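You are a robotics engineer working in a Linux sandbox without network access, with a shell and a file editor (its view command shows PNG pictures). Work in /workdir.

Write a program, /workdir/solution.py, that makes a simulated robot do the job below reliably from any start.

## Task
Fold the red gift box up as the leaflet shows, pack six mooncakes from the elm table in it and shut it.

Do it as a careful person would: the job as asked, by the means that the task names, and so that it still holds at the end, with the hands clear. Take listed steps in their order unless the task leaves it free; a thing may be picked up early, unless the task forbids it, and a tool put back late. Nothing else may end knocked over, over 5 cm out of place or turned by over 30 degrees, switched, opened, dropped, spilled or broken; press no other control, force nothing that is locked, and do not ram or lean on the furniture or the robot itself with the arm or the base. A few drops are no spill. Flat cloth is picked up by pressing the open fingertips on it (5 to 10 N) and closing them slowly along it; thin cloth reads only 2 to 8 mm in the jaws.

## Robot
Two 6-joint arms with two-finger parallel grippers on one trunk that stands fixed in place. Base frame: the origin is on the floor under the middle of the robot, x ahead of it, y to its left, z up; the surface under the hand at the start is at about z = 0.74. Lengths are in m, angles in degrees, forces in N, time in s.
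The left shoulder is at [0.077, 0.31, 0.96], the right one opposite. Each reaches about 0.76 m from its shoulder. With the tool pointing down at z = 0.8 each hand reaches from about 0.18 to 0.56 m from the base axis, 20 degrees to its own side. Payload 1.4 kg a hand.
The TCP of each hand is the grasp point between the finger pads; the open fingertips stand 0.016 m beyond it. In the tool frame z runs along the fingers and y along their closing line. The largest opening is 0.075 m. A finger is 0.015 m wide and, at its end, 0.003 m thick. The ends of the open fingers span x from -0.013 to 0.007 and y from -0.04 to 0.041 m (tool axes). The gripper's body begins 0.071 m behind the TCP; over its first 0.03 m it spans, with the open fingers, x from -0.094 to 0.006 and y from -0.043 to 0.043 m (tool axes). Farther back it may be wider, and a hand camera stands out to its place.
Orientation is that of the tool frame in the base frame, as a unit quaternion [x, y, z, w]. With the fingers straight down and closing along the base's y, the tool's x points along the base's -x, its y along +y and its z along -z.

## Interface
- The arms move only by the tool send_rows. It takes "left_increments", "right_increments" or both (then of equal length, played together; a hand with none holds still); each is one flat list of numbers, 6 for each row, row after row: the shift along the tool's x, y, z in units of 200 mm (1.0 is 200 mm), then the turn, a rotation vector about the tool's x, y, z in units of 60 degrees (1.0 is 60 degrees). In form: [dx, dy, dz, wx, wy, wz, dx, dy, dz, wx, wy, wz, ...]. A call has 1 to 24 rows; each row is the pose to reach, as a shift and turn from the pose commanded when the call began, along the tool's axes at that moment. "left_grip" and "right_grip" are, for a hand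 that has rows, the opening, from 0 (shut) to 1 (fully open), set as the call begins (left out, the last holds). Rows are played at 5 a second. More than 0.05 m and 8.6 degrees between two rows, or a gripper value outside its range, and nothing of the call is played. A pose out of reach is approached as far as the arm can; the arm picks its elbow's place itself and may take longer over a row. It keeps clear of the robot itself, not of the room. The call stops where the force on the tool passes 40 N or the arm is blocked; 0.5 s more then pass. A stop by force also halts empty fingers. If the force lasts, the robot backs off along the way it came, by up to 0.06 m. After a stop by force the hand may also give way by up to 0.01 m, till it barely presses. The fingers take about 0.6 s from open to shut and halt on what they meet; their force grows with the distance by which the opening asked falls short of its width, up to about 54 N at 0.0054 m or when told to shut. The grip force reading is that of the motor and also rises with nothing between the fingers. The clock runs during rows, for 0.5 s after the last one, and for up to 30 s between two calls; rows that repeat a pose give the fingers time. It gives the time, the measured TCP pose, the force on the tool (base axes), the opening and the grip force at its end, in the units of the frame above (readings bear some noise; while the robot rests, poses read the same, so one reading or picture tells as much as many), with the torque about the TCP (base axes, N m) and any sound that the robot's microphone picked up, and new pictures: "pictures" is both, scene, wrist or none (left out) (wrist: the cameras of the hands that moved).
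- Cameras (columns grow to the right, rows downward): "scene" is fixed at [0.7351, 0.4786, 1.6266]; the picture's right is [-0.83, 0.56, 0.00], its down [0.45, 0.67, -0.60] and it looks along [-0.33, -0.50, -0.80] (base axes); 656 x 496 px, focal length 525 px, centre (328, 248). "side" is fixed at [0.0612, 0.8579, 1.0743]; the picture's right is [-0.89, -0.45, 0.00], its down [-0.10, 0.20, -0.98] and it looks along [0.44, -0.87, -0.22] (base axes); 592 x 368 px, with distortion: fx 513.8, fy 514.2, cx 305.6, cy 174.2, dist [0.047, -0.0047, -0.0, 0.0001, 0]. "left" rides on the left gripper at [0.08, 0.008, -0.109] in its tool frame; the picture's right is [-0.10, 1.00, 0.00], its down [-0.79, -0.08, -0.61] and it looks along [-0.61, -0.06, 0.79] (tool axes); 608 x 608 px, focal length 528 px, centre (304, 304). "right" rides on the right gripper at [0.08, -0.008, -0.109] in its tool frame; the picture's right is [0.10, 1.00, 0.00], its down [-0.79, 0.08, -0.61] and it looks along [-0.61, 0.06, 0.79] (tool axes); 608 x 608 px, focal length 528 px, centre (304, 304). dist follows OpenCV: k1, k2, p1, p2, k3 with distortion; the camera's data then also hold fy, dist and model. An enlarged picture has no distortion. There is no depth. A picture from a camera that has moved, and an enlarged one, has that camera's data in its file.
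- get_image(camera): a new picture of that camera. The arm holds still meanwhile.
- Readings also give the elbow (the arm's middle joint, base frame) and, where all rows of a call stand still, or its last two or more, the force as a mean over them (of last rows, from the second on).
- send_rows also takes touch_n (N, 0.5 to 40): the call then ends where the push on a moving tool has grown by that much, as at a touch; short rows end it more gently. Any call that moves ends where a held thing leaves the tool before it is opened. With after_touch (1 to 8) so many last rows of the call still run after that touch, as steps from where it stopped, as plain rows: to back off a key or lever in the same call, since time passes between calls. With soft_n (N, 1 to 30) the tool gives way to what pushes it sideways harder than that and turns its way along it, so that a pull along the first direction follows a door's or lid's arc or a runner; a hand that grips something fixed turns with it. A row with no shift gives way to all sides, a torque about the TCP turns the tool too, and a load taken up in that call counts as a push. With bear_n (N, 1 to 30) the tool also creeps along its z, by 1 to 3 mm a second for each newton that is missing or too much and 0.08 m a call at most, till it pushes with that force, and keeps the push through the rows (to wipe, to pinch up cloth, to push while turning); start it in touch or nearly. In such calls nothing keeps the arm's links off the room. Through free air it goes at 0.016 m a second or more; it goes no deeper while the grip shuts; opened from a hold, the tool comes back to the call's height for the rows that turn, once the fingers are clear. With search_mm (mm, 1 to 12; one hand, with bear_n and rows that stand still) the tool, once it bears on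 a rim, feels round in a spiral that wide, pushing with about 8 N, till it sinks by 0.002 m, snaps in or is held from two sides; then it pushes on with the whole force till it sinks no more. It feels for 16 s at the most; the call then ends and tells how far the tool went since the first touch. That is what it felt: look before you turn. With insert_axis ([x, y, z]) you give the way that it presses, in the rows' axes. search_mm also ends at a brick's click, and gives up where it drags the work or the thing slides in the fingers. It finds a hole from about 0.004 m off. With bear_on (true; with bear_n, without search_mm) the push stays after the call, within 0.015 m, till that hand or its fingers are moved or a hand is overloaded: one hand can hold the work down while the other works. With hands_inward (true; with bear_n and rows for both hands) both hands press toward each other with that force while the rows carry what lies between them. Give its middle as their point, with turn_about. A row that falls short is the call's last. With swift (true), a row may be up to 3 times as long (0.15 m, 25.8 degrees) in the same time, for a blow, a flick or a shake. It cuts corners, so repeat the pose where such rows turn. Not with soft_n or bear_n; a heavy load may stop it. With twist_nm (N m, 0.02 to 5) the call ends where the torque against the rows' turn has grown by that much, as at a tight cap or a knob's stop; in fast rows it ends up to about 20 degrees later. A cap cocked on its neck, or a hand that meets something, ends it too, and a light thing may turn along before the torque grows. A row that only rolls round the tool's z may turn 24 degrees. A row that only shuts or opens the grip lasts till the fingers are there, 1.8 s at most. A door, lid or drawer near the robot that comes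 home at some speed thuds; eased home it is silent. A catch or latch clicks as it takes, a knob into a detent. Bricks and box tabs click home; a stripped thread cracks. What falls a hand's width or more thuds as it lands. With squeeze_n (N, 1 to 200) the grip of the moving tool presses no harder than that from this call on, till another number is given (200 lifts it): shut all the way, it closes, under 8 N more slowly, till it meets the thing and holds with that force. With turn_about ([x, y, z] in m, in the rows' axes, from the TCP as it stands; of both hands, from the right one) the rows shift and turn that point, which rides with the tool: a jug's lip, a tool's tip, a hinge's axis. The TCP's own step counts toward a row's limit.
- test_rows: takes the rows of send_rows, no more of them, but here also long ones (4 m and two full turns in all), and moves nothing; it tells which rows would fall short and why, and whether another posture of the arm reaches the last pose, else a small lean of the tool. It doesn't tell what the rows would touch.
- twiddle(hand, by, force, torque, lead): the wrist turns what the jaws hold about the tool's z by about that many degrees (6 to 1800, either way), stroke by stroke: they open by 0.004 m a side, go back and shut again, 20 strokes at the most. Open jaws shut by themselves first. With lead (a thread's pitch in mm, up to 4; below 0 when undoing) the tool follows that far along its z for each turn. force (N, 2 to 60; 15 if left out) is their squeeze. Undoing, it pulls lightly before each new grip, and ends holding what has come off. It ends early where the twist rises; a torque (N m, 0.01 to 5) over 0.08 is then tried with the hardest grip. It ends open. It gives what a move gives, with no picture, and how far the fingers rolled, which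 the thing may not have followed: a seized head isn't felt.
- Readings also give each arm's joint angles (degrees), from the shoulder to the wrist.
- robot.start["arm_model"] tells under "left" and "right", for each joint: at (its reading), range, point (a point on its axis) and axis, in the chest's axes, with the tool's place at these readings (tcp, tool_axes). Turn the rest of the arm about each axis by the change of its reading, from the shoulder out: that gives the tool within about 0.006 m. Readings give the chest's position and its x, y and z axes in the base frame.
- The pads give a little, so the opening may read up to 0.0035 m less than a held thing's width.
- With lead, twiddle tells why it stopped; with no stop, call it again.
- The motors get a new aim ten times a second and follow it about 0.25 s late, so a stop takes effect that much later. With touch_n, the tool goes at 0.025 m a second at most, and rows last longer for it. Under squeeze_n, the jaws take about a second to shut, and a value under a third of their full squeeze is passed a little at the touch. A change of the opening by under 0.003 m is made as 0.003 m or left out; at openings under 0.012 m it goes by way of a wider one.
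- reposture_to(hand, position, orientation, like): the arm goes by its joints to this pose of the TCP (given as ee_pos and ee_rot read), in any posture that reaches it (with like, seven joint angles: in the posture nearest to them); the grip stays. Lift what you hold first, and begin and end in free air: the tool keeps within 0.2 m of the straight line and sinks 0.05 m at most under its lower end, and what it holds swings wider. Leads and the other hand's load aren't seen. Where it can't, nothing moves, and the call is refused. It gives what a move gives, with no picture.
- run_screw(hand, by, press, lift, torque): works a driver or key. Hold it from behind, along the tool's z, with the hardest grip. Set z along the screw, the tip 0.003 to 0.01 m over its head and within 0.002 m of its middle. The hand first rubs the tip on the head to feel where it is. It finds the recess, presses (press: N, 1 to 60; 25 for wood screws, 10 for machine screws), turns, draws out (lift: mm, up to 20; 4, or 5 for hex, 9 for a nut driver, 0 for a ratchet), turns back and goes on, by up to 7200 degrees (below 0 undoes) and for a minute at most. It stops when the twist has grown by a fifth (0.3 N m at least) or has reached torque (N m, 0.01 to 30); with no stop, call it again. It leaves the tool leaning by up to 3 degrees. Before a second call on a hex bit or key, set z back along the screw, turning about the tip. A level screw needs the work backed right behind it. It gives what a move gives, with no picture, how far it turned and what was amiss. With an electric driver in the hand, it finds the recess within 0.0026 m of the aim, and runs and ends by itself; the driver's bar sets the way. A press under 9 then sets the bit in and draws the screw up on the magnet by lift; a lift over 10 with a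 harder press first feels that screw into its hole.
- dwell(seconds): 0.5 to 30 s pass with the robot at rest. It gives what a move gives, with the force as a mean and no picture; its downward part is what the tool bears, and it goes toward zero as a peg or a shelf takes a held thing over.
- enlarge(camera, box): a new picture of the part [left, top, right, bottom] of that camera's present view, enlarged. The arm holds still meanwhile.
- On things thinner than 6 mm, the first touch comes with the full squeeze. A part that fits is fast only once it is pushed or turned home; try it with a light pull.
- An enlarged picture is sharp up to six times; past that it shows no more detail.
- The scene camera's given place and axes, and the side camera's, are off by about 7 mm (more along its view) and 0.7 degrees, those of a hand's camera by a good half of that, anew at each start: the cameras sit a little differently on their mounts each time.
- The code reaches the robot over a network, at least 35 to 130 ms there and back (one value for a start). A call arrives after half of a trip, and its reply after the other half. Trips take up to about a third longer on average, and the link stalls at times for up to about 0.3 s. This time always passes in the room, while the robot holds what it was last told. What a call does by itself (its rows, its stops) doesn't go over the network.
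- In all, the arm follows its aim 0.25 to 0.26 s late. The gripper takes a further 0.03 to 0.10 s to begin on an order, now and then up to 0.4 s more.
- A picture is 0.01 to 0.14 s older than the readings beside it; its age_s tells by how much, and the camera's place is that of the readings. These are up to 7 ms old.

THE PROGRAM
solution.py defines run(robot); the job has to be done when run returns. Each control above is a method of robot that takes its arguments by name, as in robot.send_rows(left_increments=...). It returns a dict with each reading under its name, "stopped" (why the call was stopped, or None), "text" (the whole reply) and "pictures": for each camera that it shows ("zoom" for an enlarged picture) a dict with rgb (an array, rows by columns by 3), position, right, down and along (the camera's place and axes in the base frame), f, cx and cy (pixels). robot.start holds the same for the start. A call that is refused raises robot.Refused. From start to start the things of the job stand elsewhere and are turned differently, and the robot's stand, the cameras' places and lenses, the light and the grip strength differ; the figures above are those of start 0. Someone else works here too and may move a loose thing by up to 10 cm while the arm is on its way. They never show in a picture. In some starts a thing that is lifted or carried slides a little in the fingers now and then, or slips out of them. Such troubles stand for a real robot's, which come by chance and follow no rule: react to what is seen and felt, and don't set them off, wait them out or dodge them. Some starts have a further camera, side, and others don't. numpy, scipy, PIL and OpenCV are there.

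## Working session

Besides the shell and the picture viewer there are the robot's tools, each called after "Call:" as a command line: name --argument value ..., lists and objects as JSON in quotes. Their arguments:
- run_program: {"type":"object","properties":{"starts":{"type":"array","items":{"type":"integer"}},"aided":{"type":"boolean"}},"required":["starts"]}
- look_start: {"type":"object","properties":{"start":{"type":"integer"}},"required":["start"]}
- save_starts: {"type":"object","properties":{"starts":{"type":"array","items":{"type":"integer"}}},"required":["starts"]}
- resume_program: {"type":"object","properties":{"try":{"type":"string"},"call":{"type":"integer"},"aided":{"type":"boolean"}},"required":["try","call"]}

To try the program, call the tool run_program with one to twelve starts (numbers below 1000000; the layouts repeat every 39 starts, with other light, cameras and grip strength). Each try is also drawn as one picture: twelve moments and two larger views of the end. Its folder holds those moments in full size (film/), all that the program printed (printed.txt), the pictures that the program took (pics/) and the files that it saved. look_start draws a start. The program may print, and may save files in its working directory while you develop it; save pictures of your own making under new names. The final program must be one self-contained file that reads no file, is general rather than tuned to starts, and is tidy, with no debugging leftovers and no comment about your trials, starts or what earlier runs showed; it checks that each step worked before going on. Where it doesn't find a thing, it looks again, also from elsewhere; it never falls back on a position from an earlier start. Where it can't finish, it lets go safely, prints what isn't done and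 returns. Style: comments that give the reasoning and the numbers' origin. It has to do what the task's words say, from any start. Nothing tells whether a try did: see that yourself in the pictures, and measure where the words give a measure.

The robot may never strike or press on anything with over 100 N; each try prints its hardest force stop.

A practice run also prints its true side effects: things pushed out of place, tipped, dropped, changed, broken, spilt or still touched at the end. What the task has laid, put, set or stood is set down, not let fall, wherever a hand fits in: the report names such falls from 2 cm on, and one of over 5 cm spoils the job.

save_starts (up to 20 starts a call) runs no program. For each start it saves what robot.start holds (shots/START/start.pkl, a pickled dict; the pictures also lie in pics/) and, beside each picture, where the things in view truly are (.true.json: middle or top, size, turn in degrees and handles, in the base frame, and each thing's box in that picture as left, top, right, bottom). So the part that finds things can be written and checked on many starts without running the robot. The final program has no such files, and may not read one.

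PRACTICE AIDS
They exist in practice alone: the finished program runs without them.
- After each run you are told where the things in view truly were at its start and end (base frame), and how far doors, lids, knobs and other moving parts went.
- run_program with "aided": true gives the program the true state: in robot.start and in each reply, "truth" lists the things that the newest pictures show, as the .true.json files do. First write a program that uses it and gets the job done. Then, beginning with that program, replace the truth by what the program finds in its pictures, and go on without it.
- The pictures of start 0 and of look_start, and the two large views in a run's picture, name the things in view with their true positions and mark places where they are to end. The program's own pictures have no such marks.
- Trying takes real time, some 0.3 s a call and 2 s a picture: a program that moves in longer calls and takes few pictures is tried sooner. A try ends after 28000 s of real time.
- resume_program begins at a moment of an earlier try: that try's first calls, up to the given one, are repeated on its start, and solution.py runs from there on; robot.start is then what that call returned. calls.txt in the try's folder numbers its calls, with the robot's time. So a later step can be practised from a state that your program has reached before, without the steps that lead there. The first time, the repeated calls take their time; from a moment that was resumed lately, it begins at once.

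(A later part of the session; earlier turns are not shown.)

Call:
run_program --starts '[32,33,34,35]'

```text
start 32: the program ran to its end; ended at 25 s after 20 calls; force stops 0; side effects: none; picture: runs/045_start32/film.png
truly, at the start (base frame, m): red gift box middle [0.422, 0.037, 0.741], turned -179.0 degrees; mooncake middle [0.487, -0.297, 0.753], turned -10.0 degrees; red gift box inside top [0.422, 0.035, 0.743], turned -179.0 degrees; mooncake middle [0.638, -0.2, 0.753], turned 44.0 degrees; mooncake middle [0.501, 0.286, 0.753], turned -73.0 degrees; mooncake middle [0.642, 0.145, 0.753], turned 20.0 degrees; mooncake middle [0.407, -0.313, 0.753], turned -39.0 degrees; mooncake middle [0.353, 0.274, 0.753], turned -104.0 degrees; red gift box right lid wing middle [0.317, -0.152, 0.741], turned to 0.0 degrees (shut 90.0, open 0.0); red gift box right back ear middle [0.306, -0.059, 0.741], turned to 0.0 degrees (shut 90.0, open 0.0); red gift box lid middle [0.425, -0.147, 0.741], turned to 0.0 degrees (shut 90.0, open 0.0); red gift box back wall middle [0.423, -0.058, 0.741], turned to -0.0 degrees (shut 90.0, open 0.0); red gift box right side middle [0.305, 0.035, 0.741], turned to 0.0 degrees (shut 90.0, open 0.0); red gift box lid flap middle [0.426, -0.233, 0.741], turned to 0.0 degrees (shut 90.0, open 0.0); green lead middle [0.393, 0.445, 0.742]; wide green plug middle [0.372, 0.559, 0.744], turned -107.0 degrees
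truly, at the end (base frame, m): red gift box middle [0.422, 0.037, 0.741], turned -179.0 degrees; mooncake middle [0.487, -0.297, 0.753], turned -10.0 degrees; red gift box inside top [0.422, 0.035, 0.743], turned -179.0 degrees; mooncake middle [0.638, -0.2, 0.753], turned 44.0 degrees; mooncake middle [0.501, 0.286, 0.753], turned -73.0 degrees; mooncake middle [0.642, 0.145, 0.753], turned 20.0 degrees; mooncake middle [0.407, -0.313, 0.753], turned -39.0 degrees; mooncake middle [0.353, 0.274, 0.753], turned -104.0 degrees; red gift box right lid wing middle [0.317, -0.152, 0.741], turned to 0.0 degrees (shut 90.0, open 0.0); red gift box right back ear middle [0.306, -0.059, 0.741], turned to 0.0 degrees (shut 90.0, open 0.0); red gift box lid middle [0.425, -0.147, 0.741], turned to 0.0 degrees (shut 90.0, open 0.0); red gift box back wall middle [0.423, -0.058, 0.741], turned to -0.0 degrees (shut 90.0, open 0.0); red gift box right side middle [0.305, 0.035, 0.741], turned to 0.0 degrees (shut 90.0, open 0.0); red gift box lid flap middle [0.426, -0.233, 0.741], turned to 0.0 degrees (shut 90.0, open 0.0); green lead middle [0.393, 0.445, 0.742]; wide green plug middle [0.372, 0.559, 0.744], turned -107.0 degrees
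truly, parts that move: red gift box right lid wing turns from 90 (shut) to 0 (open) degrees: 0 at the start, 0 to 0 on the way, 0 at the end; red gift box right back ear turns from 90 (shut) to 0 (open) degrees: 0 at the start, 0 to 0 on the way, 0 at the end; red gift box lid turns from 90 (shut) to 0 (open) degrees: 0 at the start, 0 to 0 on the way, 0 at the end; red gift box back wall turns from 90 (shut) to 0 (open) degrees: -0 at the start, -0 to -0 on the way, -0 at the end; red gift box right side turns from 90 (shut) to 0 (open) degrees: 0 at the start, 0 to 0 on the way, 0 at the end; red gift box lid flap turns from 90 (shut) to 0 (open) degrees: 0 at the start, 0 to 0 on the way, 0 at the end

start 33: the program ran to its end; ended at 27 s after 20 calls; force stops 0; side effects: none; picture: runs/045_start33/film.png
truly, at the start (base frame, m): red gift box middle [0.413, -0.03, 0.741], turned 152.0 degrees; mooncake middle [0.563, -0.267, 0.753], turned -2.0 degrees; red gift box inside top [0.412, -0.031, 0.743], turned 152.0 degrees; mooncake middle [0.569, -0.372, 0.753], turned 49.0 degrees; mooncake middle [0.352, -0.392, 0.753], turned -61.0 degrees; mooncake middle [0.604, 0.215, 0.753], turned -26.0 degrees; mooncake middle [0.411, 0.195, 0.753], turned -28.0 degrees; mooncake middle [0.272, 0.178, 0.753], turned -93.0 degrees; red gift box lid middle [0.326, -0.192, 0.741], turned to 0.0 degrees (shut 90.0, open 0.0); red gift box lid flap middle [0.286, -0.267, 0.741], turned to 0.0 degrees (shut 90.0, open 0.0); wide green plug middle [0.322, 0.509, 0.744], turned -107.0 degrees; green lead middle [0.343, 0.395, 0.742]; small green plug middle [0.364, 0.507, 0.744], turned 88.0 degrees; red gift box left lid wing middle [0.42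, -0.245, 0.741], turned to 0.0 degrees (shut 90.0, open 0.0); red gift box back wall middle [0.369, -0.113, 0.741], turned to -0.0 degrees (shut 90.0, open 0.0); red gift box right lid wing middle [0.23, -0.144, 0.741], turned to 0.0 degrees (shut 90.0, open 0.0)
truly, at the end (base frame, m): red gift box middle [0.413, -0.03, 0.741], turned 152.0 degrees; mooncake middle [0.563, -0.267, 0.753], turned -2.0 degrees; red gift box inside top [0.412, -0.031, 0.743], turned 152.0 degrees; mooncake middle [0.569, -0.372, 0.753], turned 49.0 degrees; mooncake middle [0.352, -0.392, 0.753], turned -61.0 degrees; mooncake middle [0.604, 0.215, 0.753], turned -26.0 degrees; mooncake middle [0.411, 0.195, 0.753], turned -28.0 degrees; mooncake middle [0.272, 0.178, 0.753], turned -93.0 degrees; red gift box lid middle [0.326, -0.192, 0.741], turned to 0.0 degrees (shut 90.0, open 0.0); red gift box lid flap middle [0.286, -0.267, 0.741], turned to 0.0 degrees (shut 90.0, open 0.0); red gift box left lid wing middle [0.42, -0.245, 0.741], turned to 0.0 degrees (shut 90.0, open 0.0); red gift box back wall middle [0.369, -0.113, 0.741], turned to -0.0 degrees (shut 90.0, open 0.0); red gift box right lid wing middle [0.23, -0.144, 0.741], turned to 0.0 degrees (shut 90.0, open 0.0); wide green plug middle [0.322, 0.509, 0.744], turned -107.0 degrees; red gift box left back ear middle [0.472, -0.168, 0.741], turned to 0.0 degrees (shut 90.0, open 0.0); green lead middle [0.343, 0.395, 0.742]
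truly, parts that move: red gift box lid turns from 90 (shut) to 0 (open) degrees: 0 at the start, 0 to 0 on the way, 0 at the end; red gift box lid flap turns from 90 (shut) to 0 (open) degrees: 0 at the start, 0 to 0 on the way, 0 at the end; red gift box left lid wing turns from 90 (shut) to 0 (open) degrees: 0 at the start, 0 to 0 on the way, 0 at the end; red gift box back wall turns from 90 (shut) to 0 (open) degrees: -0 at the start, -0 to -0 on the way, -0 at the end; red gift box right lid wing turns from 90 (shut) to 0 (open) degrees: 0 at the start, 0 to 0 on the way, 0 at the end; red gift box left back ear turns from 90 (shut) to 0 (open) degrees: 0 at the start, 0 to 0 on the way, 0 at the end

start 34: the program ran to its end; ended at 27 s after 20 calls; force stops 0; side effects: none; picture: runs/045_start34/film.png
truly, at the start (base frame, m): red gift box middle [0.401, 0.068, 0.741], turned -168.0 degrees; mooncake middle [0.46, 0.279, 0.753], turned -19.0 degrees; red gift box inside top [0.402, 0.067, 0.743], turned -168.0 degrees; mooncake middle [0.474, -0.276, 0.753], turned 43.0 degrees; mooncake middle [0.21, 0.232, 0.753], turned -90.0 degrees; mooncake middle [0.333, -0.344, 0.753], turned -46.0 degrees; mooncake middle [0.338, 0.311, 0.753], turned -25.0 degrees; mooncake middle [0.231, -0.184, 0.753], turned -44.0 degrees; red gift box right lid wing middle [0.334, -0.137, 0.741], turned to 0.0 degrees (shut 90.0, open 0.0); red gift box lid middle [0.438, -0.112, 0.741], turned to 0.0 degrees (shut 90.0, open 0.0); red gift box lid flap middle [0.455, -0.196, 0.741], turned to 0.0 degrees (shut 90.0, open 0.0); red gift box right back ear middle [0.306, -0.047, 0.741], turned to 0.0 degrees (shut 90.0, open 0.0); red gift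 box back wall middle [0.42, -0.025, 0.741], turned to -0.0 degrees (shut 90.0, open 0.0); red gift box right front ear middle [0.267, 0.139, 0.741], turned to 0.0 degrees (shut 90.0, open 0.0); red gift box right side middle [0.287, 0.045, 0.741], turned to 0.0 degrees (shut 90.0, open 0.0); red gift box left lid wing middle [0.544, -0.093, 0.741], turned to 0.0 degrees (shut 90.0, open 0.0)
truly, at the end (base frame, m): red gift box middle [0.401, 0.068, 0.741], turned -168.0 degrees; mooncake middle [0.46, 0.279, 0.753], turned -19.0 degrees; red gift box inside top [0.402, 0.067, 0.743], turned -168.0 degrees; mooncake middle [0.474, -0.276, 0.753], turned 43.0 degrees; mooncake middle [0.21, 0.232, 0.753], turned -90.0 degrees; mooncake middle [0.333, -0.344, 0.753], turned -46.0 degrees; mooncake middle [0.338, 0.311, 0.753], turned -25.0 degrees; mooncake middle [0.231, -0.184, 0.753], turned -44.0 degrees; red gift box right lid wing middle [0.334, -0.137, 0.741], turned to 0.0 degrees (shut 90.0, open 0.0); red gift box lid middle [0.438, -0.112, 0.741], turned to 0.0 degrees (shut 90.0, open 0.0); red gift box lid flap middle [0.455, -0.196, 0.741], turned to 0.0 degrees (shut 90.0, open 0.0); red gift box right back ear middle [0.306, -0.047, 0.741], turned to 0.0 degrees (shut 90.0, open 0.0); red gift box back wall middle [0.42, -0.025, 0.741], turned to -0.0 degrees (shut 90.0, open 0.0); red gift box left lid wing middle [0.544, -0.093, 0.741], turned to 0.0 degrees (shut 90.0, open 0.0); red gift box right front ear middle [0.267, 0.139, 0.741], turned to 0.0 degrees (shut 90.0, open 0.0); red gift box right side middle [0.287, 0.045, 0.741], turned to 0.0 degrees (shut 90.0, open 0.0)
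truly, parts that move: red gift box right lid wing turns from 90 (shut) to 0 (open) degrees: 0 at the start, 0 to 0 on the way, 0 at the end; red gift box lid turns from 90 (shut) to 0 (open) degrees: 0 at the start, 0 to 0 on the way, 0 at the end; red gift box lid flap turns from 90 (shut) to 0 (open) degrees: 0 at the start, 0 to 0 on the way, 0 at the end; red gift box right back ear turns from 90 (shut) to 0 (open) degrees: 0 at the start, 0 to 0 on the way, 0 at the end; red gift box back wall turns from 90 (shut) to 0 (open) degrees: -0 at the start, -0 to -0 on the way, -0 at the end; red gift box right front ear turns from 90 (shut) to 0 (open) degrees: 0 at the start, 0 to 0 on the way, 0 at the end; red gift box right side turns from 90 (shut) to 0 (open) degrees: 0 at the start, 0 to 0 on the way, 0 at the end; red gift box left lid wing turns from 90 (shut) to 0 (open) degrees: 0 at the start, 0 to 0 on the way, 0 at the end

start 35: the program ran to its end; ended at 23 s after 20 calls; force stops 0; side effects: none; picture: runs/045_start35/film.png
truly, at the start (base frame, m): red gift box middle [0.393, -0.033, 0.741], turned 178.0 degrees; mooncake middle [0.403, 0.214, 0.753], turned -48.0 degrees; red gift box inside top [0.393, -0.035, 0.743], turned 178.0 degrees; mooncake middle [0.507, -0.387, 0.753], turned 57.0 degrees; mooncake middle [0.426, -0.385, 0.753], turned -23.0 degrees; mooncake middle [0.323, -0.387, 0.753], turned -72.0 degrees; mooncake middle [0.512, 0.265, 0.753], turned 8.0 degrees; mooncake middle [0.283, 0.226, 0.753], turned -116.0 degrees; red gift box right back ear middle [0.273, -0.123, 0.741], turned to 0.0 degrees (shut 90.0, open 0.0); red gift box right lid wing middle [0.279, -0.216, 0.741], turned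 to 0.0 degrees (shut 90.0, open 0.0); red gift box right front ear middle [0.28, 0.068, 0.741], turned to 0.0 degrees (shut 90.0, open 0.0); red gift box back wall middle [0.39, -0.128, 0.741], turned to -0.0 degrees (shut 90.0, open 0.0); red gift box lid middle [0.387, -0.217, 0.741], turned to 0.0 degrees (shut 90.0, open 0.0); red gift box right side middle [0.276, -0.029, 0.741], turned to 0.0 degrees (shut 90.0, open 0.0); red gift box wall top middle [0.398, 0.086, 0.741], turned to -0.0 degrees (shut 90.0, open 0.0); red gift box front wall middle [0.397, 0.062, 0.741], turned to -0.0 degrees (shut 90.0, open 0.0)
truly, at the end (base frame, m): red gift box middle [0.393, -0.033, 0.741], turned 178.0 degrees; mooncake middle [0.403, 0.214, 0.753], turned -48.0 degrees; red gift box inside top [0.393, -0.035, 0.743], turned 178.0 degrees; mooncake middle [0.507, -0.387, 0.753], turned 57.0 degrees; mooncake middle [0.426, -0.385, 0.753], turned -23.0 degrees; mooncake middle [0.323, -0.387, 0.753], turned -72.0 degrees; mooncake middle [0.512, 0.265, 0.753], turned 8.0 degrees; mooncake middle [0.283, 0.226, 0.753], turned -116.0 degrees; red gift box right back ear middle [0.273, -0.123, 0.741], turned to 0.0 degrees (shut 90.0, open 0.0); red gift box right lid wing middle [0.279, -0.216, 0.741], turned to 0.0 degrees (shut 90.0, open 0.0); red gift box back wall middle [0.39, -0.128, 0.741], turned to -0.0 degrees (shut 90.0, open 0.0); red gift box right front ear middle [0.28, 0.068, 0.741], turned to 0.0 degrees (shut 90.0, open 0.0); red gift box lid middle [0.387, -0.217, 0.741], turned to 0.0 degrees (shut 90.0, open 0.0); red gift box right side middle [0.276, -0.029, 0.741], turned to 0.0 degrees (shut 90.0, open 0.0); red gift box wall top middle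 [0.398, 0.086, 0.741], turned to -0.0 degrees (shut 90.0, open 0.0); red gift box front wall middle [0.397, 0.062, 0.741], turned to -0.0 degrees (shut 90.0, open 0.0)
truly, parts that move: red gift box right back ear turns from 90 (shut) to 0 (open) degrees: 0 at the start, 0 to 0 on the way, 0 at the end; red gift box right lid wing turns from 90 (shut) to 0 (open) degrees: 0 at the start, 0 to 0 on the way, 0 at the end; red gift box right front ear turns from 90 (shut) to 0 (open) degrees: 0 at the start, 0 to 0 on the way, 0 at the end; red gift box back wall turns from 90 (shut) to 0 (open) degrees: -0 at the start, -0 to -0 on the way, -0 at the end; red gift box lid turns from 90 (shut) to 0 (open) degrees: 0 at the start, 0 to 0 on the way, 0 at the end; red gift box right side turns from 90 (shut) to 0 (open) degrees: 0 at the start, 0 to 0 on the way, 0 at the end; red gift box wall top turns from 90 (shut) to 0 (open) degrees: -0 at the start, -0 to -0 on the way, -0 at the end; red gift box front wall turns from 90 (shut) to 0 (open) degrees: -0 at the start, -0 to -0 on the way, -0 at the end
```

```bash
cd /workdir; for d in $(ls -d runs/* | tail -4); do echo $d; cat $d/out.txt | tr '\n' '|'; echo; done
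```

```text
runs/045_start32
dwell10 14.41 10.6 2046|dwell.5 1.5 14.8 2052|row1 1.3 17.8 2057|row20 4.46 21.4 2062|scene 0.86 None 2063|left 0.78 None 2065|enl 0.73 None 2066|row1 after 1.23 24.8 2071|
runs/045_start33
dwell10 15.0 10.6 2047|dwell.5 1.48 15.0 2053|row1 1.27 18.2 2058|row20 5.99 22.8 2064|scene 1.02 None 2066|left 0.89 None 2068|enl 0.78 None 2069|row1 after 1.24 26.7 2074|
runs/045_start34
dwell10 13.29 10.6 2045|dwell.5 1.62 15.1 2051|row1 1.35 18.7 2057|row20 4.77 22.4 2062|scene 1.03 None 2064|left 1.03 None 2066|enl 0.91 None 2068|row1 after 1.62 26.5 2074|
runs/045_start35
dwell10 11.92 10.6 2043|dwell.5 1.85 14.8 2050|row1 1.28 17.9 2055|row20 2.13 19.6 2057|scene 0.82 None 2059|left 0.74 None 2061|enl 0.73 None 2062|row1 after 1.4 23.1 2068|
```

```bash
cd /workdir; ls -la dev; wc -l dev/*.py
```

```text
total 256
drwxr-xr-x 2 agent agent  4096 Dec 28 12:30 .
drwxr-xr-x 8 agent agent  4096 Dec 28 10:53 ..
-rw-r--r-- 1 agent agent   896 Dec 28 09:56 apex.py
-rw-r--r-- 1 agent agent  1513 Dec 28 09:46 ba.py
-rw-r--r-- 1 agent agent  6795 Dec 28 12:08 core.py
-rw-r--r-- 1 agent agent  1218 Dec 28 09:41 e1.py
-rw-r--r-- 1 agent agent  1393 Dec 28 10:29 e10.py
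-rw-r--r-- 1 agent agent   729 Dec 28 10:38 e11.py
-rw-r--r-- 1 agent agent  1284 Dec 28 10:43 e12.py
-rw-r--r-- 1 agent agent  1275 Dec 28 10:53 e13.py
-rw-r--r-- 1 agent agent  1107 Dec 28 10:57 e14.py
-rw-r--r-- 1 agent agent  1215 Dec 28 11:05 e15.py
-rw-r--r-- 1 agent agent  1090 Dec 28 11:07 e16.py
-rw-r--r-- 1 agent agent   804 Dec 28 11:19 e17.py
-rw-r--r-- 1 agent agent  1551 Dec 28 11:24 e18.py
-rw-r--r-- 1 agent agent   196 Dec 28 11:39 e19.py
-rw-r--r-- 1 agent agent   963 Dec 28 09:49 e2.py
-rw-r--r-- 1 agent agent   277 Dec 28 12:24 e20.py
-rw-r--r-- 1 agent agent  1255 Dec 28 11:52 e21.py
-rw-r--r-- 1 agent agent  1049 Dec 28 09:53 e3.py
-rw-r--r-- 1 agent agent  1159 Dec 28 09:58 e4.py
-rw-r--r-- 1 agent agent   890 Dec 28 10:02 e5.py
-rw-r--r-- 1 agent agent   764 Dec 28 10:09 e6.py
-rw-r--r-- 1 agent agent   496 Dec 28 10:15 e7.py
-rw-r--r-- 1 agent agent   769 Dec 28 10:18 e8.py
-rw-r--r-- 1 agent agent   906 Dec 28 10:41 e9.py
-rw-r--r-- 1 agent agent  5776 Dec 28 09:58 est.py
-rw-r--r-- 1 agent agent   958 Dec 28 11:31 fitcol.py
-rw-r--r-- 1 agent agent  3780 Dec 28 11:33 fitcol2.py
-rw-r--r-- 1 agent agent  1279 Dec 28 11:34 fitcol3.py
-rw-r--r-- 1 agent agent  2386 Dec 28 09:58 flat.py
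-rw-r--r-- 1 agent agent  1134 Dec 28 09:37 geo.py
-rw-r--r-- 1 agent agent  1987 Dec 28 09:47 kin.py
-rwxr-xr-x 1 agent agent   358 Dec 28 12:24 last.sh
-rw-r--r-- 1 agent agent  1019 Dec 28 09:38 leaf.py
-rwxr-xr-x 1 agent agent   166 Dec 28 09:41 mk.sh
-rw-r--r-- 1 agent agent  3991 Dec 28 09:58 model.py
-rw-r--r-- 1 agent agent   758 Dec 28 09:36 mont.py
-rw-r--r-- 1 agent agent  1210 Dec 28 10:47 plot.py
-rw-r--r-- 1 agent agent  3873 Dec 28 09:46 pnp.py
-rw-r--r-- 1 agent agent   919 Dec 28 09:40 rect.py
-rw-r--r-- 1 agent agent  4413 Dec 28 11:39 rig0.py
-rw-r--r-- 1 agent agent  5735 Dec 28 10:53 rig1.py
-rw-r--r-- 1 agent agent 11791 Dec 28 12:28 rig2.py
-rw-r--r-- 1 agent agent  3151 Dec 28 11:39 shape.py
-rw-r--r-- 1 agent agent  8727 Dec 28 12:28 sk.py
-rw-r--r-- 1 agent agent  7163 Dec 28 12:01 sk_old.py
-rw-r--r-- 1 agent agent  1235 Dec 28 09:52 stiff.py
-rw-r--r-- 1 agent agent  1092 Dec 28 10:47 stiff2.py
-rw-r--r-- 1 agent agent   913 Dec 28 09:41 t1.py
-rw-r--r-- 1 agent agent   769 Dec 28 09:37 tab.py
-rw-r--r-- 1 agent agent   745 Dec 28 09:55 top.py
-rw-r--r-- 1 agent agent  3036 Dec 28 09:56 vis.py
-rwxr-xr-x 1 agent agent   345 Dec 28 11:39 x.sh
-rwxr-xr-x 1 agent agent   584 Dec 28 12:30 y.sh
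    15 dev/apex.py
    27 dev/ba.py
   183 dev/core.py
    21 dev/e1.py
    25 dev/e10.py
    14 dev/e11.py
    26 dev/e12.py
    22 dev/e13.py
    22 dev/e14.py
    24 dev/e15.py
    21 dev/e16.py
    14 dev/e17.py
    29 dev/e18.py
     8 dev/e19.py
    19 dev/e2.py
     7 dev/e20.py
    17 dev/e21.py
    22 dev/e3.py
    19 dev/e4.py
    16 dev/e5.py
    14 dev/e6.py
    10 dev/e7.py
    14 dev/e8.py
    20 dev/e9.py
   126 dev/est.py
    14 dev/fitcol.py
    54 dev/fitcol2.py
    21 dev/fitcol3.py
    47 dev/flat.py
    23 dev/geo.py
    35 dev/kin.py
    19 dev/leaf.py
    90 dev/model.py
    16 dev/mont.py
    16 dev/plot.py
    67 dev/pnp.py
    16 dev/rect.py
    81 dev/rig0.py
    95 dev/rig1.py
   222 dev/rig2.py
    76 dev/shape.py
   176 dev/sk.py
   131 dev/sk_old.py
    23 dev/stiff.py
    20 dev/stiff2.py
    20 dev/t1.py
    13 dev/tab.py
    11 dev/top.py
    61 dev/vis.py
  2082 total
```

```bash
cd /workdir; cat dev/core.py dev/model.py dev/shape.py
```

```text
import copy
import functools
import itertools

import numpy as np
import cv2
from scipy.optimize import least_squares
from scipy.spatial.distance import cdist
from scipy.spatial.transform import Rotation

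X, Y, Z = np.eye(3)
SIDES = ("left", "right")


def unit(v):
    v = np.asarray(v, float)
    return v / np.linalg.norm(v)


def rot(vector):
    """Rotation matrix of a rotation vector in radians."""
    return cv2.Rodrigues(np.asarray(vector, float))[0]


def turn(axis, degrees):
    return rot(unit(axis) * np.radians(degrees))


def rotvec(matrix):
    return Rotation.from_matrix(matrix).as_rotvec()


def pose(rotation=None, position=(0, 0, 0)):
    T = np.eye(4)
    if rotation is not None:
        T[:3, :3] = rotation
    T[:3, 3] = position
    return T


def inverse(T):
    return pose(T[:3, :3].T, -T[:3, :3].T @ T[:3, 3])


def apply(T, points):
    return np.asarray(points, float) @ T[:3, :3].T + T[:3, 3]


def about(point, rotation):
    """The motion that turns about a point."""
    point = np.asarray(point, float)
    return pose(rotation, point - rotation @ point)


def nudge(six):
    return pose(rot(six[3:6]), six[:3])


def blend(A, B, share):
    R = A[:3, :3] @ rot(share * rotvec(A[:3, :3].T @ B[:3, :3]))
    return pose(R, A[:3, 3] + share * (B[:3, 3] - A[:3, 3]))


def gap(A, B):
    """Distance in metres and angle in degrees between two poses."""
    return (np.linalg.norm(A[:3, 3] - B[:3, 3]),
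            np.degrees(np.linalg.norm(rotvec(A[:3, :3].T @ B[:3, :3]))))


def aim(along, camera_side):
    """Tool axes with the fingers along a direction and the tool's x (the camera) toward a side."""
    z = unit(along)
    x = unit(np.asarray(camera_side, float) - z * np.dot(camera_side, z))
    return np.column_stack([x, np.cross(z, x), z])


def angle_about(a, b, axis):
    return np.degrees(np.arctan2(np.dot(np.cross(a, b), axis),
                                 np.dot(a, b) - np.dot(a, axis) * np.dot(b, axis)))


class Chain:
    """The six joints of an arm, from robot.start["arm_model"]."""

    def __init__(self, model, chest):
        used = [0, 1, 3, 4, 5, 6]
        self.used = used
        self.at = np.array(model["at"])[used]
        self.range = np.array(model["range"])[used]
        self.point = apply(chest, np.array(model["point"])[used])
        self.axis = np.array([unit(chest[:3, :3] @ model["axis"][k]) for k in used])
        axes = Rotation.from_matrix(np.array(model["tool_axes"]).T).as_matrix()
        self.tool = chest @ pose(axes, model["tcp"])
        p, a = self.point, self.axis
        # The last two axes meet in the wrist point, which makes the inverse a closed form.
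        self.wrist = p[5] + a[5] * np.dot(p[4] - p[5], a[5])
        self.wrist_in_tool = apply(inverse(self.tool), self.wrist)

    def frames(self, q):
        T, out = np.eye(4), []
        for point, axis, angle in zip(self.point, self.axis, np.radians(q - self.at)):
            T = T @ about(point, rot(axis * angle))
            out.append(T)
        return out

    def forward(self, q):
        return self.frames(q)[-1] @ self.tool

    def lines(self, q):
        """Points on the joints' axes and their directions at these angles."""
        frames = self.frames(q)
        return (np.array([apply(F, p) for F, p in zip(frames, self.point)]),
                np.array([F[:3, :3] @ a for F, a in zip(frames, self.axis)]))

    def weight_torques(self, q):
        """What each joint carries (N m), for the link masses of a light arm of this size."""
        p, a = self.lines(q)
        T = self.forward(q)
        centres = np.array([(p[1] + p[2]) / 2, (p[2] + p[3]) / 2, (p[3] + p[4]) / 2,
                            apply(T, self.wrist_in_tool), apply(T, [-0.044, 0, -0.09])])
        weights = -9.81 * np.outer([1.5, 1.0, 0.5, 0.4, 0.75], Z)
        return np.array([0.0] + [np.cross(centres[j - 1:] - p[j], weights[j - 1:]).sum(0) @ a[j]
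                                 for j in range(1, 6)])

    def joints(self, T):
        """Joint angles (elbow up) for a tool pose, or None beyond the arm's length."""
        p, a = self.point, self.axis
        wrist = apply(T, self.wrist_in_tool)
        q = np.zeros(6)
        q[0] = angle_about(self.wrist - p[0], wrist - p[0], a[0])
        back = about(p[0], turn(a[0], -q[0]))
        T, wrist, n = back @ T, apply(back, wrist), a[1]
        link = T[:3, 2] - n * np.dot(T[:3, 2], n)
        if np.linalg.norm(link) < 1e-3:
            return None
        pitch = angle_about(self.wrist - p[3], link, n)
        reach = wrist - turn(n, pitch) @ (self.wrist - p[3]) - p[1]
        upper, fore = p[2] - p[1], p[3] - p[2]
        lu, lf, d = (np.linalg.norm(np.cross(v, n)) for v in (upper, fore, reach))
        bend = (d * d - lu * lu - lf * lf) / (2 * lu * lf)
        if abs(bend) > 1:
            return None
        elbow = np.degrees(np.arccos(bend)) - angle_about(upper, fore, n)
        q[1] = angle_about(upper + turn(n, elbow) @ fore, reach, n)
        q[2] = elbow * np.sign(np.dot(a[2], n))
        q[3] = (pitch - q[1] - elbow) * np.sign(np.dot(a[3], n))
        R = turn(n, -pitch) @ T[:3, :3]
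        q[4] = angle_about(self.tool[:3, 2], R[:, 2], a[4])
        q[5] = angle_about(self.tool[:3, 0], turn(a[4], -q[4]) @ R[:, 0], a[5])
        middle = self.range.mean(1)
        return (self.at + q - middle + 180) % 360 - 180 + middle

    def margin(self, T):
        """Degrees left to the nearest joint limit; negative where the pose is out of reach."""
        q = self.joints(T)
        if q is None:
            return -90.0
        return float(min((q - self.range[:, 0]).min(), (self.range[:, 1] - q).min()))


class View:
    """A picture with its pinhole model; T is the camera's pose (x right, y down, z along)."""

    def __init__(self, data):
        self.rgb = data.get("rgb")
        self.f, self.centre = data["f"], np.array([data["cx"], data["cy"]], float)
        axes = np.column_stack([data["right"], data["down"], data["along"]])
        self.T = pose(Rotation.from_matrix(axes).as_matrix(), data["position"])

    def project(self, points, T=None):
        local = apply(inverse(self.T if T is None else T), points)
        # Pixel centres lie at whole numbers in the array, at halves in the camera's data.
        return self.f * local[..., :2] / np.maximum(local[..., 2:], 1e-3) + self.centre - 0.5

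    def rays(self, pixels, T=None):
        flat = (np.asarray(pixels, float) + 0.5 - self.centre) / self.f
        local = np.concatenate([flat, np.ones_like(flat[..., :1])], -1)
        return local @ (self.T if T is None else T)[:3, :3].T

    def on_level(self, pixels, height, T=None):
        T = self.T if T is None else T
        rays = self.rays(pixels, T)
        return T[:3, 3] + rays * (height - T[2, 3]) / rays[..., 2:]


# ---------------------------------------------------------------------------------------------
# The carton. Box frame: origin on the table under the middle of the floor panel, y toward the
# lid, z up. Outlines are the die line of the flat blank in mm; creases lie in the card's
# middle plane.

MM = 0.001
CARD = 2.7 * MM


def mirrored(half):
    return list(half) + [(-x, y) for x, y in half[::-1]]


def die_line():
    """name: (parent, point on the crease, crease axis that folds the panel up, outline)."""
    panels = {
        "floor": (None, (0, 0), X, mirrored([(96.4, -74.1), (96.4, 74.2)])),
        "front": ("floor", (0, -74.1), -X, mirrored([(97.9, -115.2), (97.9, -74.1)])),
        "rim": ("front", (0, -115.2), -X, mirrored([(94.1, -121.9), (94.1, -115.2)])),
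        "inner": ("rim", (0, -121.9), -X, mirrored([(90.9, -162), (94.1, -121.9)])),
        "back": ("floor", (0, 74.2), X, mirrored([(96.4, 74.2), (96.4, 115.2)])),
        "lid": ("back", (0, 115.2), X, mirrored([(92.5, 115.2), (92.5, 253.1)])),
        "flap": ("lid", (0, 253.1), X, mirrored([(87, 253.1), (75.5, 285.6)])),
    }
    halves = {
        "side": ("floor", (96.4, 0), -Y, [(96.4, -70.7), (137.5, -70.7), (137.5, 70.7), (96.4, 70.7)]),
        "front ear": ("side", (118, -70.7), -X,
                      [(100, -70.7), (100, -124.8), (125.7, -124.8), (135.6, -104.8), (135.6, -70.7)]),
        "back ear": ("side", (118, 70.7), X,
                     [(100, 70.7), (135.6, 70.7), (135.6, 98.9), (125.6, 118.8), (100, 118.8)]),
        "wing": ("lid", (92.2, 184), -Y, [(92.2, 121.1), (96.9, 122.1), (101.9, 124.4), (110.7, 132.9),
                                          (117.9, 143.5), (125, 157.4), (125, 233.5), (92.2, 245.9)]),
    }
    for name, (parent, (x, y), axis, outline) in halves.items():
        for s in (1, -1):
            panels[name, s] = ((parent, s) if parent in halves else parent, (s * x, y), axis * [1, s, 1],
                               [(s * a, b) for a, b in outline[::s]])
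    return {name: (parent, np.array([*point, 1.35]) * MM, axis, np.array(outline) * MM)
            for name, (parent, point, axis, outline) in panels.items()}


PANELS = die_line()
NAMES = list(PANELS)
CREASES = NAMES[1:]


def lineage(name):
    """The creases between a panel and the floor."""
    return [] if name == "floor" else [name] + lineage(PANELS[name][0])


def fold(angles):
    """Each panel's motion from its place in the flat blank, for crease angles in degrees."""
    out = {"floor": np.eye(4)}
    for name in CREASES:
        parent, point, axis, _ = PANELS[name]
        out[name] = out[parent] @ about(point, turn(axis, angles.get(name, 0.0)))
    return out


def cut_edges(spacing=3 * MM):
    """Points along the cut edges of the flat blank: place, outward normal, panel number."""
    def covered(p):
        return any(cv2.pointPolygonTest((o / MM).astype(np.float32), tuple(p / MM), False) >= 0
                   for *_, o in PANELS.values())

    def tab(name, p):
        return name == "inner" and p[1] < -161 * MM and 34 * MM < abs(p[0]) < 72 * MM

    lines = [(name, a, b) for name, (*_, o) in PANELS.items() for a, b in zip(o, np.roll(o, -1, 0))]
    rows = []
    for name, a, b in lines:
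        count = int(np.linalg.norm(b - a) / spacing)
        normal = unit([b[1] - a[1], a[0] - b[0]])
        for share in (np.arange(count) + 0.5) / max(count, 1):
            p = a + share * (b - a)
            if not covered(p + 2 * MM * normal) and not tab(name, p):
                rows.append([*p, *normal, NAMES.index(name)])
    for s in (1, -1):
        for x in s * np.arange(39, 69, 3) * MM:
            rows += [[x, -164.9 * MM, 0, -1, NAMES.index("inner")],
                     [x, -65.9 * MM, 0, -1, 0], [x, -70.7 * MM, 0, 1, 0]]
    rows = np.array(rows)
    flat = np.zeros((len(rows), 1))
    return np.hstack([rows[:, :2], flat]), np.hstack([rows[:, 2:4], flat]), rows[:, 4].astype(int)


EDGE_AT, EDGE_OUT, EDGE_PANEL = cut_edges()


# ---------------------------------------------------------------------------------------------
# The robot's shape as balls (x, y, z, radius), for choosing poses that touch nothing.

TIP = pose(None, [0, 0, 16 * MM])     # the fingertips' middle in the tool frame
JAWS = 0.075
STIFFNESS = np.array([80, 80, 80, 10, 10, 10.0])     # N m per rad: torque over command minus reading


def finger_balls():
    """One finger in the tip frame, its inner face at y = 0: a wedge that widens away from the camera."""
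    balls = []
    for back in (2, 7, 13, 20, 28, 37, 47, 58, 70):
        radius = np.interp(back, [0, 26, 70], [1.5, 3.8, 11])
        heel = np.interp(back, [0, 46, 61, 70], [-6, -40, -55, -88]) + radius
        count = 2 + int((6 - radius - heel) / (radius + 5))
        balls += [(x, radius, -back, radius) for x in np.linspace(6 - radius, heel, count)]
    return np.array(balls) * MM


FINGER = finger_balls()
PALM = MM * np.array([(x, y, -96, 15) for x in (-80, -56, -32, -8) for y in (-30, -10, 10, 30)]
                     + [(-44, 0, z, 32) for z in (-125, -150, -180)]
                     + [(10, 0, -160, 12), (36, 0, -152, 12), (62, 0, -144, 12), (90, 0, -136, 22)])


def hand_balls(T, width):
    fingers = FINGER + [0, width / 2, 0, 0]
    balls = np.vstack([fingers, fingers * [1, -1, 1, 1], PALM])
    return np.column_stack([apply(T, balls[:, :3]), balls[:, 3]])


def arm_balls(chain, q):
    """The wrist's motor, the forearm and the upper arm."""
    p, a = chain.lines(q)
    wrist = p[5] + a[5] * np.dot(p[4] - p[5], a[5])
    centres = ([wrist + 0.035 * a[4], wrist + 0.068 * a[4], (wrist + 0.05 * a[4] + p[3]) / 2]
               + [p[3] + (p[2] - p[3]) * u for u in (0, 0.2, 0.4, 0.6, 0.8, 1)]
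               + [p[2] + (p[1] - p[2]) * u for u in (0.25, 0.5, 0.75)])
    return np.column_stack([centres, [0.032] * 3 + [0.04] * 9])


def coarse(balls):
    """Enough of a hand's and arm's balls to tell the distance between two arms."""
    return balls[[0, 12, 20, 26, 31, 35, 36, 48, 56, 62, 67, 71, 72, 75, 84, 87] + list(range(88, len(balls)))]


def between(a, b):
    return (cdist(a[:, :3], b[:, :3]) - a[:, 3:] - b[:, 3]).min()


def from_trunk(balls):
    """Room left to the beam and the arms' feet, as wide as the robot's own check takes them."""
    x, y, z, r = balls.T
    beam = np.hypot(np.maximum(x - 0.162, 0), np.maximum(np.maximum(0.775 - z, z - 0.858), 0))
    feet = np.sqrt((x - 0.06) ** 2 + (abs(y) - 0.3) ** 2 + np.maximum(z - 0.96, 0) ** 2) - 0.07
    return (np.minimum(beam, feet) - r).min()


def panel_sides():
    out = {}
    for name, (*_, outline) in PANELS.items():
        normals = np.array([unit([b[1] - a[1], a[0] - b[0]]) for a, b in zip(outline, np.roll(outline, -1, 0))])
        out[name] = normals, (normals * outline).sum(1)
    return out


PANEL_SIDES = panel_sides()


def from_panel(name, motion, balls):
    local = apply(inverse(motion), balls[:, :3])
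    normals, offsets = PANEL_SIDES[name]
    beside = np.maximum((local[:, :2] @ normals.T - offsets).max(1), 0)
    return np.hypot(beside, np.maximum(abs(local[:, 2] - CARD / 2) - CARD / 2, 0)) - balls[:, 3]
```

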